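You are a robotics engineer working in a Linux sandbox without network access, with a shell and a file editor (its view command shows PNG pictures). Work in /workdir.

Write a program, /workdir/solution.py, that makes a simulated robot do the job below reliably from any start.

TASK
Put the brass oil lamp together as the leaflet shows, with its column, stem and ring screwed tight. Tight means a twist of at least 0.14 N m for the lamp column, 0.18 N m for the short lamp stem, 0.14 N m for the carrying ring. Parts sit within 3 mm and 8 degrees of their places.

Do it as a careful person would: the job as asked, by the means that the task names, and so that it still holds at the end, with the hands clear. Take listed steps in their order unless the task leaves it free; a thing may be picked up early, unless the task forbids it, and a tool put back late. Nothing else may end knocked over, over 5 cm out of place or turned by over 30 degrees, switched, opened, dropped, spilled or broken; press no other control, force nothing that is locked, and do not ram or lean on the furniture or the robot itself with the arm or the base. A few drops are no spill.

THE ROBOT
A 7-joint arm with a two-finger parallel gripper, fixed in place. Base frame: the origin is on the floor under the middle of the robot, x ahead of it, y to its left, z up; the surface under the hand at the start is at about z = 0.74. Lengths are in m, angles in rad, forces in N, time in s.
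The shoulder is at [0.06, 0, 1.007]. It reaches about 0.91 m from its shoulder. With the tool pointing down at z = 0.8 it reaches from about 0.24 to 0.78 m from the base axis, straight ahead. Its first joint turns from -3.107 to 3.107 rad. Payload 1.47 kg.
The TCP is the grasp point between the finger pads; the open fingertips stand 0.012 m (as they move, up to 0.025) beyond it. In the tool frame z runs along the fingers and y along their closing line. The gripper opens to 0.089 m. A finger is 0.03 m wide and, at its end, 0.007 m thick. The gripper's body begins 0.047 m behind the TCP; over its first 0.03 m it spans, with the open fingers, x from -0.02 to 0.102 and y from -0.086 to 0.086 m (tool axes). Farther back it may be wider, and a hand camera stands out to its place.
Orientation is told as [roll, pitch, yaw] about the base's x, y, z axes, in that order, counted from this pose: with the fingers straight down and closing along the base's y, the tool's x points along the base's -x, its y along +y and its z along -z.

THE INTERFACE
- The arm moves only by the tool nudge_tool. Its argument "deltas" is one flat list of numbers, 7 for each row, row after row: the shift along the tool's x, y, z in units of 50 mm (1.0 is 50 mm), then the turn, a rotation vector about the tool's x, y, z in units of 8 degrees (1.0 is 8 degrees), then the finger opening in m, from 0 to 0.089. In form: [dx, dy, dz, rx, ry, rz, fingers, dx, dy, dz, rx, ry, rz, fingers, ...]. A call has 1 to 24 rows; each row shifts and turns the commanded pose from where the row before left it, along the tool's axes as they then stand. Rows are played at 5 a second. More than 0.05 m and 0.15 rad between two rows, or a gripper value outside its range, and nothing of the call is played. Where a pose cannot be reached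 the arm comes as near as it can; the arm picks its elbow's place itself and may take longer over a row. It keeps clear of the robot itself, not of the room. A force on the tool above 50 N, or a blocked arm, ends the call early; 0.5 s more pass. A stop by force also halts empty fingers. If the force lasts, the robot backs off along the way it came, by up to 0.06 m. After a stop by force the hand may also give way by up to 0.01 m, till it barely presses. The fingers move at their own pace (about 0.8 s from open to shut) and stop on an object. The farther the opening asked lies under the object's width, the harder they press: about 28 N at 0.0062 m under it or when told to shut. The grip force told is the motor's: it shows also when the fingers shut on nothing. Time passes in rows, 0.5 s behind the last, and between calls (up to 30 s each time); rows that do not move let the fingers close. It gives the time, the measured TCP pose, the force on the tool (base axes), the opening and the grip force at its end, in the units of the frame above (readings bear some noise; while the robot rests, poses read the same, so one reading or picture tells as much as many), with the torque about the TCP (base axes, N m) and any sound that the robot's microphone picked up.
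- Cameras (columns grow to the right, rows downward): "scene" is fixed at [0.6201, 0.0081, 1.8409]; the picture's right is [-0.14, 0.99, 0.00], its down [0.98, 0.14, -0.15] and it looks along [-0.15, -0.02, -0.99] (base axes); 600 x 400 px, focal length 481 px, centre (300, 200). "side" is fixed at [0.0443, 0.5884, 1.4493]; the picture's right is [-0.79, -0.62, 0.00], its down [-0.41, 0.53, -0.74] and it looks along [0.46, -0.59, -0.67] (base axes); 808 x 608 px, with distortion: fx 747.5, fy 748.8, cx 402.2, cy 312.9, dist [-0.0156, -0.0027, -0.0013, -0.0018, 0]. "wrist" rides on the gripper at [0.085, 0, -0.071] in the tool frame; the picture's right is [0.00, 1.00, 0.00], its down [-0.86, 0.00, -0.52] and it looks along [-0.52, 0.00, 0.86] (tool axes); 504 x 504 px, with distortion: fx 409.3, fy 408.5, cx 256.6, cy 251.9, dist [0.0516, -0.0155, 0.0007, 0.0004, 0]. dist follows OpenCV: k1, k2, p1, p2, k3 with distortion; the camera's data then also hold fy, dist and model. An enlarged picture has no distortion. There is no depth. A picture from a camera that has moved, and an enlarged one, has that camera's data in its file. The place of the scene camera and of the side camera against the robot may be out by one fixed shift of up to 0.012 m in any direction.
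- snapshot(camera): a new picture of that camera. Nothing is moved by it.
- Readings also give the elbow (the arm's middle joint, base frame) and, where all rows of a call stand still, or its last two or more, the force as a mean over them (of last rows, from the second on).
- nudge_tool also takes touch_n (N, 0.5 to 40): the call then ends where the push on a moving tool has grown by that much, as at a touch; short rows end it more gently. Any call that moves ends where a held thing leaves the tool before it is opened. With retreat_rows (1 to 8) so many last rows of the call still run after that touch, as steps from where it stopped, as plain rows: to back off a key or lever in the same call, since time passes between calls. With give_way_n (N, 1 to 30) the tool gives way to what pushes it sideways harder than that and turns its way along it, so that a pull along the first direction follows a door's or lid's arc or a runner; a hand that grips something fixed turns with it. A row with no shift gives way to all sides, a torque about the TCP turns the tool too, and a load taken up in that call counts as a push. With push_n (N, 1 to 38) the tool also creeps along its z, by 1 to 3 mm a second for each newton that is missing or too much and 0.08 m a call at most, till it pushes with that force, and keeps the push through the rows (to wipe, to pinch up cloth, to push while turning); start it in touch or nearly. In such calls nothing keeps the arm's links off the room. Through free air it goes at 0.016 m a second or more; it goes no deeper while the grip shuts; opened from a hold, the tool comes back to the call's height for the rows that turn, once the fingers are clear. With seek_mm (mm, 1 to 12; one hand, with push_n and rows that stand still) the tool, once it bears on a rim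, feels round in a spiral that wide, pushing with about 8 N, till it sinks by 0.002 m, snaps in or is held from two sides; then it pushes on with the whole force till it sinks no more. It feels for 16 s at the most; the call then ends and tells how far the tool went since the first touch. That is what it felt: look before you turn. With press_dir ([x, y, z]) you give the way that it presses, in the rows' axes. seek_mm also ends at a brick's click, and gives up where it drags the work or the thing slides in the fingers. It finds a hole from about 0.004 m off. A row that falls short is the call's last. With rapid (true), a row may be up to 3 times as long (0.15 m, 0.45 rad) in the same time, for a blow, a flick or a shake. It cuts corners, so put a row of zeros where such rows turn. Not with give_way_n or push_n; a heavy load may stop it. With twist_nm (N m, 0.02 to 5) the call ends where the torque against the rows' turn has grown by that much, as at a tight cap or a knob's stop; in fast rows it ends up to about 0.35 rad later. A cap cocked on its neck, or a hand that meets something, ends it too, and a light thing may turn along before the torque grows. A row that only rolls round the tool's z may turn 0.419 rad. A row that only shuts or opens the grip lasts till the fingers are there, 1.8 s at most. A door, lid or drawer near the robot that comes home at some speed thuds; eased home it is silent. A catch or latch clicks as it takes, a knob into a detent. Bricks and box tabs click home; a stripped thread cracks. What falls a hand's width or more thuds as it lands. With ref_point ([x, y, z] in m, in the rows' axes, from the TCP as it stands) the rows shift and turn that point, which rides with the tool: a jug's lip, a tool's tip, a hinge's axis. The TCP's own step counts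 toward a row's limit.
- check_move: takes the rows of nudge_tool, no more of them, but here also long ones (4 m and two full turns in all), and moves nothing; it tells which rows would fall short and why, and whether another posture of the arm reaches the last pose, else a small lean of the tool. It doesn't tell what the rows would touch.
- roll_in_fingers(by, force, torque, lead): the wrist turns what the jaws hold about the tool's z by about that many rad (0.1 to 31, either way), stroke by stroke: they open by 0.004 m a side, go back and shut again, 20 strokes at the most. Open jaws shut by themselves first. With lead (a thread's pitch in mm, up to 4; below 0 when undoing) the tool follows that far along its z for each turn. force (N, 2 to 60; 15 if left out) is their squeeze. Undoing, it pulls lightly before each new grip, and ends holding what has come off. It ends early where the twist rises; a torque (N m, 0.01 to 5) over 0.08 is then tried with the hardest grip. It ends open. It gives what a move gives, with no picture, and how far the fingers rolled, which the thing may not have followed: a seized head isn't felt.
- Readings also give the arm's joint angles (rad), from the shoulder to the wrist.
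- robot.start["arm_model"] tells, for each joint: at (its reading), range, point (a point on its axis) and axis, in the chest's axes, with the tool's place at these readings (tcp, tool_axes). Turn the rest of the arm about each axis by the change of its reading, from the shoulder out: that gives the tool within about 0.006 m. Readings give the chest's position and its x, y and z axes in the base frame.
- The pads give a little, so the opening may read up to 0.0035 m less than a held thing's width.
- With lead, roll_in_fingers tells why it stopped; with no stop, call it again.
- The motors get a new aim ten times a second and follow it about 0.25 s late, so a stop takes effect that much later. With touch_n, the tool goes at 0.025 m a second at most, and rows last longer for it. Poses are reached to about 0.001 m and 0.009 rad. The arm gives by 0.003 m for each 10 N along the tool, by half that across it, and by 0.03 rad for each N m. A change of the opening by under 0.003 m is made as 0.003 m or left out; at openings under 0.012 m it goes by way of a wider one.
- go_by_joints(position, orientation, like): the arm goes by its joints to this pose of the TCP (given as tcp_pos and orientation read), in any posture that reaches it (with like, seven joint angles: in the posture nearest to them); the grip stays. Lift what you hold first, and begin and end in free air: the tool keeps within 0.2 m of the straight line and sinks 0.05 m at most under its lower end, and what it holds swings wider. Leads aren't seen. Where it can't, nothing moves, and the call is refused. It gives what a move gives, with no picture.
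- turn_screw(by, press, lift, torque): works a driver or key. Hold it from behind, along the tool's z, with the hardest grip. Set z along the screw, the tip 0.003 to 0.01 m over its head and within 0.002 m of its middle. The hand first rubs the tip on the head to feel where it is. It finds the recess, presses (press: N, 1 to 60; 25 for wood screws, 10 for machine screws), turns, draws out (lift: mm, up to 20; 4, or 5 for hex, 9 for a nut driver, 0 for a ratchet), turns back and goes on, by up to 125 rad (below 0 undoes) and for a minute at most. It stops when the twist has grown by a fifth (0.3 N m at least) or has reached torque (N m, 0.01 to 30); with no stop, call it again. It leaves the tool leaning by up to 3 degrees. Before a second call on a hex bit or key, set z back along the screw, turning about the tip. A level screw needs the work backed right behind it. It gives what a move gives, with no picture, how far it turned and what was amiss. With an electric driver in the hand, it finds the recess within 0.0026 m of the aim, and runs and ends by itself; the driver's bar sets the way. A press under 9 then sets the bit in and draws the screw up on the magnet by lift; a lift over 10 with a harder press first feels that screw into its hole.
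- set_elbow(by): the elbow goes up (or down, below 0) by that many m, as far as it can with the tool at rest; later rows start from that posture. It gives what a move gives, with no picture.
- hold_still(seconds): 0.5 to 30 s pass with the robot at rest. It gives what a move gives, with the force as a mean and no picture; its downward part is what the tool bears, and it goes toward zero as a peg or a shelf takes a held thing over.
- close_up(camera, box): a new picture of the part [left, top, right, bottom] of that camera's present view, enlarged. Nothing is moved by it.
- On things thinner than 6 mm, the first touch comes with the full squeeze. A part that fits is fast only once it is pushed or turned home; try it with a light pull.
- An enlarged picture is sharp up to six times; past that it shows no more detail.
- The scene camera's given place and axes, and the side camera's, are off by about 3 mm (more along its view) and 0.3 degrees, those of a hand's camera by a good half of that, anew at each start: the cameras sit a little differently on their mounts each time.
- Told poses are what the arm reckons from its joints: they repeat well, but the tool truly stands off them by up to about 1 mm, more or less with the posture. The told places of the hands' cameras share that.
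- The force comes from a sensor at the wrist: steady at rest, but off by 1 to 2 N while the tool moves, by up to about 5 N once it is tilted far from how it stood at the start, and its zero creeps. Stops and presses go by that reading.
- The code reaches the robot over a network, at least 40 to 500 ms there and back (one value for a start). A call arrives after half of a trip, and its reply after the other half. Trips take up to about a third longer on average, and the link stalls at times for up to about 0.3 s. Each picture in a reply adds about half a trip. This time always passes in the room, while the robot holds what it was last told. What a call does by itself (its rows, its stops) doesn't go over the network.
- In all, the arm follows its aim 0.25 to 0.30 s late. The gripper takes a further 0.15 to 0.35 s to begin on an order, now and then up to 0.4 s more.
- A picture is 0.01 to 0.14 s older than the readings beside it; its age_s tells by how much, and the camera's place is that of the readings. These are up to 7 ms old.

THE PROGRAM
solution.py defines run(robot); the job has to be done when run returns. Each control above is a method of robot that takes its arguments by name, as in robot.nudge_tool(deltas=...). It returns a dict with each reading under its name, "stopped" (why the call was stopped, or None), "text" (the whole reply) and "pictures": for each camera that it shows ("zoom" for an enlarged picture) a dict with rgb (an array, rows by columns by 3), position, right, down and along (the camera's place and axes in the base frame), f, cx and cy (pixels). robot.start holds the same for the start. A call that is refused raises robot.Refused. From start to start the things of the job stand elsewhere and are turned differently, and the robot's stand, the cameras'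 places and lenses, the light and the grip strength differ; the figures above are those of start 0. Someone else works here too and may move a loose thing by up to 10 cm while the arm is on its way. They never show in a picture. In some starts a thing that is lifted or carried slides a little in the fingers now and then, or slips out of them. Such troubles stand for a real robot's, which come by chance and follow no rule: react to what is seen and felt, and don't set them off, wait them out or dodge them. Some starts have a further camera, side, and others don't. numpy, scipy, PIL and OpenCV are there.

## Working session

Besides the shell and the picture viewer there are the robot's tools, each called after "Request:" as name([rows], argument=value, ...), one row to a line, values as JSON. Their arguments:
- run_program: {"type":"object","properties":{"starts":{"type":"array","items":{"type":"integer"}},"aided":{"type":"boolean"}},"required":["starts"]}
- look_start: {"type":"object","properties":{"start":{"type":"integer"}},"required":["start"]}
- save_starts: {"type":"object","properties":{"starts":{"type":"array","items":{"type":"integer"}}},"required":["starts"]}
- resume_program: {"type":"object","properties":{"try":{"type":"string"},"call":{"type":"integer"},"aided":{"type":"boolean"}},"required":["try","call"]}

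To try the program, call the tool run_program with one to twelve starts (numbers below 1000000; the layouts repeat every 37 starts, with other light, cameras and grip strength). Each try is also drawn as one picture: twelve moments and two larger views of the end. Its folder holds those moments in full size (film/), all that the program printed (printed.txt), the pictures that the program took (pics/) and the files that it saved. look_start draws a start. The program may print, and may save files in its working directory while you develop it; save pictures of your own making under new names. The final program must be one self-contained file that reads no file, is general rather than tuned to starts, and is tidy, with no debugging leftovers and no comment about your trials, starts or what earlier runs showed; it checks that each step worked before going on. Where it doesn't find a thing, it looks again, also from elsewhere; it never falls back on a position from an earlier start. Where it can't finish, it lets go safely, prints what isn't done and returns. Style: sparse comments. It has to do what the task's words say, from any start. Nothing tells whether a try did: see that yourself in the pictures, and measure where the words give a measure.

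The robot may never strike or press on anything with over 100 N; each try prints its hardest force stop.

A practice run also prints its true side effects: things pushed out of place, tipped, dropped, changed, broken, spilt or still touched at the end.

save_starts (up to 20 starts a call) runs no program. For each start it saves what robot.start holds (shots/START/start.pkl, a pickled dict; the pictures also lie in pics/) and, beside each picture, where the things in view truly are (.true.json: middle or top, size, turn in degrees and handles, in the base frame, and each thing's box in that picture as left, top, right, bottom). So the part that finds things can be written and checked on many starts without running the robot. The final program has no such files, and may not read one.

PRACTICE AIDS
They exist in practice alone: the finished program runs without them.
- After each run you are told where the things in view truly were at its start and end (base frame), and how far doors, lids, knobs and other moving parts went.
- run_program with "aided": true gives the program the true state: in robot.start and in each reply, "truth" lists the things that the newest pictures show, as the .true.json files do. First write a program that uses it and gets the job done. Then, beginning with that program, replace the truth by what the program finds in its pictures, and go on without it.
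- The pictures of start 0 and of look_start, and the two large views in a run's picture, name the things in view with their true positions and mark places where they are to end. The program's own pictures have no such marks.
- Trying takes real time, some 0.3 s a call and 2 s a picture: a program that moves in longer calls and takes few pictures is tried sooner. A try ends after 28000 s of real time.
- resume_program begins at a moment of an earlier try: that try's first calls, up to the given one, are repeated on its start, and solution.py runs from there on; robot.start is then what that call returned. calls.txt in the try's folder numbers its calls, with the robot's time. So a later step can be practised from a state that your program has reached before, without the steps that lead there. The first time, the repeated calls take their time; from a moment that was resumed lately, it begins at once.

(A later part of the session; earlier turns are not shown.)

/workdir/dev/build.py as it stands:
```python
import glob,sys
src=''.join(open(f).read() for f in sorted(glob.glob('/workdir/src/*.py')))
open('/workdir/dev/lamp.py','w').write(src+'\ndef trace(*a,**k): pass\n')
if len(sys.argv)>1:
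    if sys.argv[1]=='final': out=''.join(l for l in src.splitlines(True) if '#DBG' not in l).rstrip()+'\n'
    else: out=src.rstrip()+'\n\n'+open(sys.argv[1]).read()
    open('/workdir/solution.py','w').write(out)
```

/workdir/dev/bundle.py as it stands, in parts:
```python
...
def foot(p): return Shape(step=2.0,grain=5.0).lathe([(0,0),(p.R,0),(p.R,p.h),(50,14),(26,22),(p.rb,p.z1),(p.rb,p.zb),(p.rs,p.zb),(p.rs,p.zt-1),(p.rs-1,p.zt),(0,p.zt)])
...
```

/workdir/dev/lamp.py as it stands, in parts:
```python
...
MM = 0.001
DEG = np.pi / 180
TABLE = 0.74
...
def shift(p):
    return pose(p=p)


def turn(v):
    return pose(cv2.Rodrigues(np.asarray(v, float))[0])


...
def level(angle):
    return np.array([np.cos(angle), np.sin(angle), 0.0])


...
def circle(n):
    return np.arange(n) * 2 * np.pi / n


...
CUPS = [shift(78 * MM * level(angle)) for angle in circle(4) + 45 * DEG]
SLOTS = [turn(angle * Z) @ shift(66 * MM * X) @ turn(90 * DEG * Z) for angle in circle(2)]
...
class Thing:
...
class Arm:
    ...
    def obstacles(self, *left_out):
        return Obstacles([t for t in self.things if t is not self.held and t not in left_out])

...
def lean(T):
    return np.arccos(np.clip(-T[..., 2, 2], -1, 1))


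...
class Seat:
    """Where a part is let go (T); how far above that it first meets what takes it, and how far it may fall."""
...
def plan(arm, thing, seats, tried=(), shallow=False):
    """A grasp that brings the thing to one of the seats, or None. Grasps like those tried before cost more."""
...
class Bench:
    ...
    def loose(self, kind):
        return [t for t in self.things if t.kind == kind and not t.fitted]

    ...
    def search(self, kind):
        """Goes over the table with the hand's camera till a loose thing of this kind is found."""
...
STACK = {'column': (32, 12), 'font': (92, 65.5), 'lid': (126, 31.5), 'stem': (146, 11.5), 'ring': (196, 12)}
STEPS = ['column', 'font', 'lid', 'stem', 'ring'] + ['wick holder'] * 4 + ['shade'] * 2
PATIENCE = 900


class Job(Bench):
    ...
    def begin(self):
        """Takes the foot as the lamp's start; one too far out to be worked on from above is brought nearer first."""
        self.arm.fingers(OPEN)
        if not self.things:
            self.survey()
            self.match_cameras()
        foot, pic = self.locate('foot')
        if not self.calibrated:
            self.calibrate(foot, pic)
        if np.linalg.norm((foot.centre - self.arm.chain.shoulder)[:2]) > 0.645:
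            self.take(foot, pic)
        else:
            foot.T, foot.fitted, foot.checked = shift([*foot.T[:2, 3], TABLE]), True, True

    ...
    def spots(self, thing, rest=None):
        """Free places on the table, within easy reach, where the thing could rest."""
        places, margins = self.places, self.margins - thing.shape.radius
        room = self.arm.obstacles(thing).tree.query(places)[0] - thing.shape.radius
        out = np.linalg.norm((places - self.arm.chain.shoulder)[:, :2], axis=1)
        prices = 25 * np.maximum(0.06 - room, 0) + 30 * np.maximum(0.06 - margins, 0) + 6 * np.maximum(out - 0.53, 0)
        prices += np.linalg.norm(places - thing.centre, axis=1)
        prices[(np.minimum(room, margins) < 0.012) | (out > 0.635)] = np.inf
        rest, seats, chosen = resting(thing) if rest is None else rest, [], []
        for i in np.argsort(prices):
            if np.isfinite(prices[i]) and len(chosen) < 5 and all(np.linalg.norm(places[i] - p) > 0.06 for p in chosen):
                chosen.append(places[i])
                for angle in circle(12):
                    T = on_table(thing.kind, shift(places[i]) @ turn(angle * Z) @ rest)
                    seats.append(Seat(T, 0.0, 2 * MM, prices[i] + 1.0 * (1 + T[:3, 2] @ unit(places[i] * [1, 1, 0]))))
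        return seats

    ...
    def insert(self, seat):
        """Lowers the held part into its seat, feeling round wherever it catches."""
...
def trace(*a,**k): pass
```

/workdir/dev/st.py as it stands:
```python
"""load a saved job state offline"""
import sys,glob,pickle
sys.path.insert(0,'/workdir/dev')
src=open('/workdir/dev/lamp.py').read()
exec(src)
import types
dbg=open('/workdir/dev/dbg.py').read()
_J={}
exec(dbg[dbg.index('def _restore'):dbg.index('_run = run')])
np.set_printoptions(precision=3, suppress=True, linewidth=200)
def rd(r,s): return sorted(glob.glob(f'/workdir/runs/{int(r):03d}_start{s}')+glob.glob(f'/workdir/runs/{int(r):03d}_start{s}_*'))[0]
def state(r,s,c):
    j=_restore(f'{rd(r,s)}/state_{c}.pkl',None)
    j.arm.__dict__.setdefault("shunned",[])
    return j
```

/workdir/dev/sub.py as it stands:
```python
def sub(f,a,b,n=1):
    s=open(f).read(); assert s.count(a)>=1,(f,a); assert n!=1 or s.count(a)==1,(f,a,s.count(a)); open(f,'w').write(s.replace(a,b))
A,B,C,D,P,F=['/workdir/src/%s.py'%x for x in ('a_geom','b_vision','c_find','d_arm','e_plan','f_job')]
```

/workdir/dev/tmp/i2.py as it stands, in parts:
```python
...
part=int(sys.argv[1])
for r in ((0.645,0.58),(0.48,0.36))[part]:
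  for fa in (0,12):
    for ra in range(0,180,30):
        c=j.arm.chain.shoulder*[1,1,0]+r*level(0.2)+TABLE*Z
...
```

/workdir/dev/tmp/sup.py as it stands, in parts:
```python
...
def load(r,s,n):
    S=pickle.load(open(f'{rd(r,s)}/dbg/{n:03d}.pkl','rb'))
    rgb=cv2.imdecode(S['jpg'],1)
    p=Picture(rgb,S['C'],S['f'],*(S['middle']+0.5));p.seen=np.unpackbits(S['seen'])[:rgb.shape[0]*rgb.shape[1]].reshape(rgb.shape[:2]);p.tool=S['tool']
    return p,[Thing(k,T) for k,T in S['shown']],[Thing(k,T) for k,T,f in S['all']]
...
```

```bash
cd /workdir/dev; python3 - <<'E'
import glob,json,numpy as np,re
seen={}
for f in glob.glob('/workdir/shots/*/**/*scene*.true.json',recursive=True):
    s=int(f.split('/')[3])
    d=json.load(open(f))
    items=d if isinstance(d,list) else d.get('things',d)
    for t in items:
        if isinstance(t,dict) and 'foot' in t.get('name',''):
            p=t.get('middle') or t.get('top'); seen[s]=p
for s in sorted(seen): print(s,np.round(seen[s],3),round(np.hypot(seen[s][0]-0.06,seen[s][1]),3))
E
grep -a "put down foot" /workdir/runs/*/trace.txt | cut -c1-120 | tail -20
```

```text
/workdir/runs/045_start4/trace.txt: 108.5 c64 put down foot [0.528 0.208 0.762] 
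/workdir/runs/058_start42/trace.txt:  96.3 c65 put down foot [0.543 0.405 0.762] 
/workdir/runs/061_start21/trace.txt:  63.3 c46 put down foot [0.438 0.365 0.762] Traceback (most recent call last):
  File "<stdin>", line 10, in <module>
    return _wrapfunc(a, 'round', decimals=decimals, out=out)
    return _wrapit(obj, method, *args, **kwds)
    result = getattr(arr, method)(*args, **kwds)
TypeError: unsupported operand type(s) for *: 'NoneType' and 'float'
```

```bash
cd /workdir/dev; sed -i 's/for r in ((0.645,0.58),(0.48,0.36))\[part\]:/for r in ((0.635,0.625),(0.615,0.60))[part]:/; s/for fa in (0,12):/for fa in (0,12,25,45):/; s/for ra in range(0,180,30):/for ra in (0,60,120):/' tmp/i2.py; python3 tmp/i2.py 0 > tmp/o0 2>&1 & python3 tmp/i2.py 1 > tmp/o1 2>&1; wait; cat tmp/o0 tmp/o1
```

```text
<bound method Job.placing of <st.Job object at 0x7fe97a5ef8c0>>
0.635 0 0 ['1.3/2.2/0', '1.4/2.2/0', '2.0/2.2/0', '2.0/2.2/0']
0.635 0 60 ['1.3/2.2/0', '1.5/1.7/0', '2.0/2.2/0', '2.1/2.2/0']
0.635 0 120 ['1.4/2.2/0', '1.3/2.2/0', '2.1/1.7/0', '2.0/2.2/0']
0.635 12 0 ['1.3/2.2/0', '1.3/2.2/0', 'NONE', '1.4/2.2/0']
0.635 12 60 ['1.3/2.2/0', '1.4/2.2/0', 'NONE', '1.5/2.2/0']
0.635 12 120 ['1.3/2.2/0', '1.4/2.2/0', 'NONE', '1.5/2.2/0']
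0.635 25 0 ['1.3/2.2/0', '1.4/2.2/0', 'NONE', '1.4/2.2/0']
0.635 25 60 ['1.3/2.2/0', '1.4/2.2/0', 'NONE', '1.4/2.2/0']
0.635 25 120 ['1.3/2.2/0', '1.4/2.2/0', 'NONE', '1.4/2.2/0']
0.635 45 0 ['1.3/2.2/0', '1.4/2.2/0', 'NONE', '1.4/2.2/0']
0.635 45 60 ['1.3/2.2/0', '1.4/2.2/0', 'NONE', '1.4/2.2/0']
0.635 45 120 ['1.3/2.2/0', '1.5/2.2/0', 'NONE', '1.4/2.2/0']
0.625 0 0 ['1.3/2.2/0', '1.4/2.2/0', '1.6/2.2/0', '1.6/2.2/0']
0.625 0 60 ['1.3/2.2/0', '1.5/1.7/0', '1.6/2.2/0', '1.6/2.2/0']
0.625 0 120 ['1.4/2.2/0', '1.3/2.2/0', '1.6/1.7/0', '1.5/2.2/0']
0.625 12 0 ['1.3/2.2/0', '1.3/2.2/0', '2.0/2.2/0', '1.4/2.2/0']
0.625 12 60 ['1.3/2.2/0', '1.4/2.2/0', '2.0/2.2/0', '1.5/2.2/0']
0.625 12 120 ['1.3/2.2/0', '1.3/2.2/0', '2.1/2.2/0', '1.4/2.2/0']
0.625 25 0 ['1.3/2.2/0', '1.3/2.2/0', '2.4/2.2/0', '1.4/2.2/0']
0.625 25 60 ['1.3/2.2/0', '1.4/2.2/0', '2.4/2.2/0', '1.4/2.2/0']
0.625 25 120 ['1.3/2.2/0', '1.3/2.2/0', '2.9/2.2/0', '1.4/2.2/0']
0.625 45 0 ['1.3/2.2/0', '1.4/2.2/0', 'NONE', '1.4/2.2/0']
0.625 45 60 ['1.3/2.2/0', '1.4/2.2/0', 'NONE', '1.4/2.2/0']
0.625 45 120 ['1.3/2.2/0', '1.5/2.2/0', 'NONE', '1.4/2.2/0']
<bound method Job.placing of <st.Job object at 0x7f3b72bf38c0>>
0.615 0 0 ['1.3/2.2/0', '1.3/2.2/0', '1.5/2.2/0', '1.5/2.2/0']
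0.615 0 60 ['1.3/2.2/0', '1.4/1.7/0', '1.5/2.2/0', '1.5/2.2/0']
0.615 0 120 ['1.3/2.2/0', '1.3/2.2/0', '1.5/1.7/0', '1.4/2.2/0']
0.615 12 0 ['1.3/2.2/0', '1.3/2.2/0', '1.5/2.2/0', '1.4/2.2/0']
0.615 12 60 ['1.3/2.2/0', '1.4/2.2/0', '1.5/2.2/0', '1.5/2.2/0']
0.615 12 120 ['1.3/2.2/0', '1.3/2.2/0', '1.7/2.2/0', '1.4/2.2/0']
0.615 25 0 ['1.3/2.2/0', '1.3/2.2/0', '1.8/2.2/0', '1.4/2.2/0']
0.615 25 60 ['1.3/2.2/0', '1.4/2.2/0', '1.8/2.2/0', '1.4/2.2/0']
0.615 25 120 ['1.3/2.2/0', '1.3/2.2/0', '1.9/2.2/0', '1.4/2.2/0']
0.615 45 0 ['1.3/2.2/0', '1.4/2.2/0', '2.1/2.2/0', '1.4/2.2/0']
0.615 45 60 ['1.3/2.2/0', '1.4/2.2/0', '2.0/2.2/0', '1.4/2.2/0']
0.615 45 120 ['1.3/2.2/0', '1.5/2.2/0', '2.0/2.2/0', '1.4/2.2/0']
0.6 0 0 ['1.3/2.2/0', '1.3/2.2/0', '1.4/2.2/0', '1.4/2.2/0']
0.6 0 60 ['1.3/2.2/0', '1.4/1.7/0', '1.4/2.2/0', '1.5/2.2/0']
0.6 0 120 ['1.3/2.2/0', '1.3/2.2/0', '1.5/1.7/0', '1.4/2.2/0']
0.6 12 0 ['1.3/2.2/0', '1.3/2.2/0', '1.4/2.2/0', '1.4/2.2/0']
0.6 12 60 ['1.3/2.2/0', '1.4/2.2/0', '1.4/2.2/0', '1.4/2.2/0']
0.6 12 120 ['1.3/2.2/0', '1.3/2.2/0', '1.6/2.2/0', '1.4/2.2/0']
0.6 25 0 ['1.3/2.2/0', '1.3/2.2/0', '1.4/2.2/0', '1.4/2.2/0']
0.6 25 60 ['1.3/2.2/0', '1.4/2.2/0', '1.4/2.2/0', '1.4/2.2/0']
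0.6 25 120 ['1.3/2.2/0', '1.3/2.2/0', '1.5/2.2/0', '1.4/2.2/0']
0.6 45 0 ['1.3/2.2/0', '1.4/2.2/0', '1.4/2.2/0', '1.3/2.2/0']
0.6 45 60 ['1.3/2.2/0', '1.4/2.2/0', '1.4/2.2/0', '1.3/2.2/0']
0.6 45 120 ['1.3/2.2/0', '1.5/2.2/0', '1.4/2.2/0', '1.3/2.2/0']
```

```bash
cd /workdir; python3 - <<'E'
import glob,re,numpy as np
seen={}
for f in sorted(glob.glob('runs/0[4-6]*/trace.txt')):
    s=int(re.search(r'start(\d+)',f).group(1))
    for l in open(f,errors='ignore'):
        m=re.search(r'locate foot \S+ \[\s*(\S+)\s+(\S+)',l)
        if m:
            x,y=float(m.group(1)),float(m.group(2)); seen.setdefault(s%37,[]).append((s,round(float(np.hypot(x-0.06,y)),3),x,y)); break
for k in sorted(seen): print(k,sorted(set(seen[k]))[:4])
E
grep -a "foot" runs/058_start42/trace.txt runs/045_start4/trace.txt runs/061_start21/trace.txt | cut -c1-220
```

```text
0 [(0, 0.417, 0.471, -0.073)]
1 [(38, 0.472, 0.474, -0.226)]
2 [(2, 0.515, 0.527, -0.217)]
3 [(40, 0.551, 0.538, 0.275), (77, 0.552, 0.54, 0.272)]
4 [(4, 0.609, 0.613, 0.255), (41, 0.61, 0.613, 0.257)]
5 [(42, 0.69, 0.636, 0.38)]
6 [(6, 0.418, 0.476, -0.041), (6, 0.418, 0.476, -0.04), (43, 0.419, 0.477, -0.039)]
7 [(7, 0.46, 0.508, 0.103), (44, 0.46, 0.509, 0.101)]
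8 [(8, 0.505, 0.517, -0.216), (45, 0.508, 0.519, -0.217)]
9 [(9, 0.513, 0.564, 0.094)]
10 [(10, 0.337, 0.395, -0.038), (47, 0.339, 0.397, -0.038)]
11 [(11, 0.405, 0.401, -0.219), (48, 0.407, 0.402, -0.221), (85, 0.406, 0.401, -0.22)]
12 [(12, 0.498, 0.557, -0.026)]
13 [(13, 0.517, 0.523, -0.23)]
14 [(14, 0.355, 0.328, -0.233)]
15 [(15, 0.466, 0.451, -0.253)]
16 [(16, 0.37, 0.396, -0.155), (53, 0.371, 0.397, -0.155)]
17 [(17, 0.494, 0.47, -0.276)]
18 [(55, 0.503, 0.536, 0.163)]
19 [(19, 0.395, 0.455, -0.012)]
20 [(20, 0.622, 0.541, 0.395), (20, 0.624, 0.542, 0.396)]
21 [(21, 0.659, 0.579, 0.406)]
22 [(22, 0.337, 0.358, -0.158), (59, 0.335, 0.357, -0.156)]
23 [(23, 0.506, 0.537, 0.17)]
24 [(24, 0.581, 0.555, 0.305)]
25 [(25, 0.516, 0.515, 0.243)]
runs/058_start42/trace.txt:  23.5 c23 locate foot 0.9457 [0.636 0.38  0.759] 0.05508 #2
runs/058_start42/trace.txt:  46.6 c35 SETBACK the foot was not seen from all round 
runs/058_start42/trace.txt:  49.3 c38 doubtful [('foot', 0.07, array([0.636, 0.38 , 0.759])), ('foot', 0.9, array([0.723, 0.359, 0.76 ]))] #3
runs/058_start42/trace.txt:  52.3 c41 locate foot 0.9481 [0.723 0.359 0.759] 0.07213 #4
runs/058_start42/trace.txt:  75.0 c53 plan foot inf 0 
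runs/058_start42/trace.txt:  75.0 c53 plan foot 4.86 13 
runs/058_start42/trace.txt:  80.5 c56 pick foot 0.9978 [0.274 0.121 0.293] lean 19.74 [-0.011  0.005] 0.036 [ 0.621  0.967 -0.093  1.047 -0.229  0.909  0.962] #5
runs/058_start42/trace.txt:  88.5 c61 hold foot 0.9803 0.9803 [ 0.287 -0.251  0.208] [0.29  0.455 0.104] 0.0353 #6
runs/058_start42/trace.txt:  96.3 c65 put down foot [0.543 0.405 0.762] 
runs/058_start42/trace.txt: 103.8 c72 locate foot 0.9489 [0.544 0.405 0.761] 0.05875 #7
runs/045_start4/trace.txt:  28.1 c23 locate foot 0.9558 [0.613 0.255 0.764] 0.04379 #2
runs/045_start4/trace.txt:  54.8 c35 SETBACK the foot was not seen from all round 
runs/045_start4/trace.txt:  58.3 c38 doubtful [('foot', 0.05, array([0.613, 0.255, 0.764])), ('foot', 0.87, array([0.711, 0.281, 0.763]))] #3
runs/045_start4/trace.txt:  60.6 c41 locate foot 0.952 [0.71  0.28  0.764] 0.066 #4
runs/045_start4/trace.txt:  87.6 c53 plan foot inf 0 
runs/045_start4/trace.txt:  87.6 c53 plan foot 3.055 13 
runs/045_start4/trace.txt:  92.9 c56 pick foot 0.9225 [-0.056  0.046  0.155] lean 10.16 [0.008 0.005] 0.036 [0.365 0.866 0.01  1.173 0.124 0.972 2.405] #5
runs/045_start4/trace.txt: 101.6 c61 hold foot 0.9569 0.9569 [ 0.401  0.114 -0.197] [ 0.188 -0.375 -0.033] 0.0359 #6
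runs/045_start4/trace.txt: 108.5 c64 put down foot [0.528 0.208 0.762] 
runs/045_start4/trace.txt: 117.9 c71 locate foot 0.9542 [0.527 0.209 0.762] 0.03373 #7
runs/061_start21/trace.txt:  22.0 c23 locate foot 0.9549 [0.579 0.406 0.761] 0.08503 #2
runs/061_start21/trace.txt:  46.2 c35 plan foot inf 0 
runs/061_start21/trace.txt:  46.2 c35 plan foot 2.254 13 
runs/061_start21/trace.txt:  50.1 c38 pick foot 0.9572 [ 0.128 -0.032 -0.069] lean 0.2696 [0.    0.005] 0.036 [ 0.672  0.785 -0.009  1.276  0.01   1.08   1.963] #3
runs/061_start21/trace.txt:  57.4 c43 hold foot 0.976 0.976 [-0.116 -0.205  0.309] [ 0.374 -0.132  0.001] 0.0356 #4
runs/061_start21/trace.txt:  63.3 c46 put down foot [0.438 0.365 0.762] 
runs/061_start21/trace.txt:  70.6 c53 locate foot 0.9458 [0.437 0.364 0.762] 0.06802 #5
```

```bash
cd /workdir/dev; python3 - <<'E'
from sub import *
sub(F,"PATIENCE = 900\n","PATIENCE = 900\nLAMP_REACH = 0.608\n")
sub(F,"if np.linalg.norm((foot.centre - self.arm.chain.shoulder)[:2]) > 0.645:","if np.linalg.norm((foot.centre - self.arm.chain.shoulder)[:2]) > LAMP_REACH + 0.005 * len(self.tried):")
sub(F,"prices[(np.minimum(room, margins) < 0.012) | (out > 0.635)] = np.inf",
"prices[(np.minimum(room, margins) < 0.012) | (out > (LAMP_REACH if thing.kind == 'foot' else 0.635))] = np.inf")
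E
cd ..; python3 dev/build.py dev/dbg.py; cd dev; cat > tmp/i3.py <<'E'
import sys; sys.path.insert(0,'/workdir/dev')
from st import *
import time
import st
res=[]
st.trace=lambda *a,**k: res.append(a)
j=state(62,20,426)
part=int(sys.argv[1])
blk=[t for t in j.things if t.kind=='shade block'][0]
sh=j.loose('shade')
for r in ((0.612,0.53),(0.42,0.33))[part]:
  for fa in (0,25,50,90):
    for ra in range(0,180,45):
        c=j.arm.chain.shoulder*[1,1,0]+r*level(-0.5)+TABLE*Z
        lamp=[Thing('foot',shift(c))]
        for k,(h,_) in STACK.items():
            a={'font':-0.5+np.pi/2+fa*DEG,'ring':-0.5+ra*DEG}.get(k,0)
            lamp.append(Thing(k,shift(c+h*MM*Z)@turn(a*Z)))
        font=[t for t in lamp if t.kind=='font'][0]
        out=[]
        wicks=[Thing('wick holder',font.T@cc@shift(24*MM*Z)) for cc in CUPS]
        for i,slot in enumerate(SLOTS):
            others=[Thing('shade',font.T@cc@shift(19.7*MM*Z)) for k,cc in enumerate(SLOTS) if k!=i]
            w=sh[0]
            j.things[:]=lamp+wicks+others+[w,blk]
            seats=[Seat(font.T @ slot @ shift(19.7 * MM * Z) @ turn(a * Z), 16.5 * MM) for a in circle(2)]
            g=plan(j.arm,w,seats)
            if g is None: out.append('NONE'); continue
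            gap=g.gap(g.seat.T@g.G,j.arm.obstacles(w),-1)
            out.append(f'{res[-1][2]:.1f}/{gap*1000:.1f}/{lean(w.T@g.G)/DEG:.0f}/w{g.width*1000:.0f}')
        print(r,fa,ra,out,flush=True)
E
python3 tmp/i3.py 0 > tmp/o0 2>&1 & python3 tmp/i3.py 1 > tmp/o1 2>&1; wait; cat tmp/o0 tmp/o1
```

```text
0.612 0 0 ['0.4/10.0/0/w56', '0.7/10.0/0/w56']
0.612 0 45 ['0.4/10.0/0/w56', '0.7/10.0/0/w56']
0.612 0 90 ['0.4/10.0/0/w56', '0.7/10.0/0/w56']
0.612 0 135 ['0.4/10.0/0/w56', '0.7/10.0/0/w56']
0.612 25 0 ['0.4/10.0/0/w56', '0.7/10.0/0/w56']
0.612 25 45 ['0.4/10.0/0/w56', '0.7/10.0/0/w56']
0.612 25 90 ['0.4/10.0/0/w56', '0.7/10.0/0/w56']
0.612 25 135 ['0.4/10.0/0/w56', '0.7/10.0/0/w56']
0.612 50 0 ['0.3/10.0/0/w56', '0.7/10.0/0/w56']
0.612 50 45 ['0.3/10.0/0/w56', '0.7/10.0/0/w56']
0.612 50 90 ['0.3/10.0/0/w56', '0.7/10.0/0/w56']
0.612 50 135 ['0.3/10.0/0/w56', '0.7/10.0/0/w56']
0.612 90 0 ['0.7/8.7/10/w56', '1.1/6.0/10/w56']
0.612 90 45 ['0.7/9.0/10/w56', '1.1/6.0/10/w56']
0.612 90 90 ['0.8/6.3/0/w56', '1.1/6.0/10/w56']
0.612 90 135 ['0.7/9.0/10/w56', '1.1/6.0/10/w56']
0.53 0 0 ['0.4/10.0/0/w56', '0.6/10.0/0/w56']
0.53 0 45 ['0.4/10.0/0/w56', '0.6/10.0/0/w56']
0.53 0 90 ['0.4/10.0/0/w56', '0.6/10.0/0/w56']
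0.53 0 135 ['0.4/10.0/0/w56', '0.6/10.0/0/w56']
0.53 25 0 ['0.3/10.0/0/w56', '0.6/10.0/0/w56']
0.53 25 45 ['0.3/10.0/0/w56', '0.6/10.0/0/w56']
0.53 25 90 ['0.3/10.0/0/w56', '0.6/10.0/0/w56']
0.53 25 135 ['0.3/10.0/0/w56', '0.6/10.0/0/w56']
0.53 50 0 ['0.3/10.0/0/w56', '0.6/10.0/0/w56']
0.53 50 45 ['0.3/10.0/0/w56', '0.6/10.0/0/w56']
0.53 50 90 ['0.3/10.0/0/w56', '0.6/10.0/0/w56']
0.53 50 135 ['0.3/10.0/0/w56', '0.6/10.0/0/w56']
0.53 90 0 ['0.7/8.7/10/w56', '0.5/10.0/0/w56']
0.53 90 45 ['0.7/9.0/10/w56', '0.5/10.0/0/w56']
0.53 90 90 ['0.8/6.3/0/w56', '0.5/10.0/0/w56']
0.53 90 135 ['0.7/9.0/10/w56', '0.5/10.0/0/w56']
0.42 0 0 ['0.4/10.0/0/w56', '0.7/10.0/0/w56']
0.42 0 45 ['0.4/10.0/0/w56', '0.7/10.0/0/w56']
0.42 0 90 ['0.4/10.0/0/w56', '0.7/10.0/0/w56']
0.42 0 135 ['0.4/10.0/0/w56', '0.7/10.0/0/w56']
0.42 25 0 ['0.4/10.0/0/w56', '0.6/10.0/0/w56']
0.42 25 45 ['0.4/10.0/0/w56', '0.6/10.0/0/w56']
0.42 25 90 ['0.4/10.0/0/w56', '0.6/10.0/0/w56']
0.42 25 135 ['0.4/10.0/0/w56', '0.6/10.0/0/w56']
0.42 50 0 ['0.4/10.0/0/w56', '0.6/10.0/0/w56']
0.42 50 45 ['0.4/10.0/0/w56', '0.6/10.0/0/w56']
0.42 50 90 ['0.4/10.0/0/w56', '0.6/10.0/0/w56']
0.42 50 135 ['0.4/10.0/0/w56', '0.6/10.0/0/w56']
0.42 90 0 ['1.0/8.7/10/w56', '0.5/10.0/0/w56']
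0.42 90 45 ['1.0/9.0/10/w56', '0.5/10.0/0/w56']
0.42 90 90 ['0.8/6.3/0/w56', '0.5/10.0/0/w56']
0.42 90 135 ['1.0/9.0/10/w56', '0.5/10.0/0/w56']
0.33 0 0 ['0.5/10.0/0/w56', '0.7/10.0/0/w56']
0.33 0 45 ['0.5/10.0/0/w56', '0.7/10.0/0/w56']
0.33 0 90 ['0.5/10.0/0/w56', '0.7/10.0/0/w56']
0.33 0 135 ['0.5/10.0/0/w56', '0.7/10.0/0/w56']
0.33 25 0 ['0.5/10.0/0/w56', '0.7/10.0/0/w56']
0.33 25 45 ['0.5/10.0/0/w56', '0.7/10.0/0/w56']
0.33 25 90 ['0.5/10.0/0/w56', '0.7/10.0/0/w56']
0.33 25 135 ['0.5/10.0/0/w56', '0.7/10.0/0/w56']
0.33 50 0 ['1.0/6.0/10/w56', '0.6/10.0/0/w56']
0.33 50 45 ['1.0/6.0/10/w56', '0.6/10.0/0/w56']
0.33 50 90 ['1.0/6.0/10/w56', '0.6/10.0/0/w56']
0.33 50 135 ['1.0/6.0/10/w56', '0.6/10.0/0/w56']
0.33 90 0 ['2.9/4.3/0/w56', '0.5/10.0/0/w56']
0.33 90 45 ['1.5/4.1/10/w56', '0.5/10.0/0/w56']
0.33 90 90 ['0.9/8.0/10/w56', '0.5/10.0/0/w56']
0.33 90 135 ['1.6/3.7/10/w56', '0.5/10.0/0/w56']
```

```bash
cd /workdir; ls runs/062_start22 | grep -v state_; ls runs/062_start22/film; cat runs/062_start22/printed.txt | tail -30; grep -a "peg board" runs/062_start22/trace.txt | head
```

```text
calls.txt
dbg
film
film.png
pics
printed.txt
solution.py
trace.txt
00_0s.png
01_46s.png
02_77s.png
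03_121s.png
04_173s.png
05_222s.png
06_315s.png
07_394s.png
08_546s.png
09_749s.png
10_831s.png
11_936s.png
The column is tight at 0.23 N m.
Setback: the stem slipped out of the fingers.
The stem is tight at 0.36 N m.
The ring is tight at 0.28 N m.
Setback: the shade has shifted in the fingers.
```

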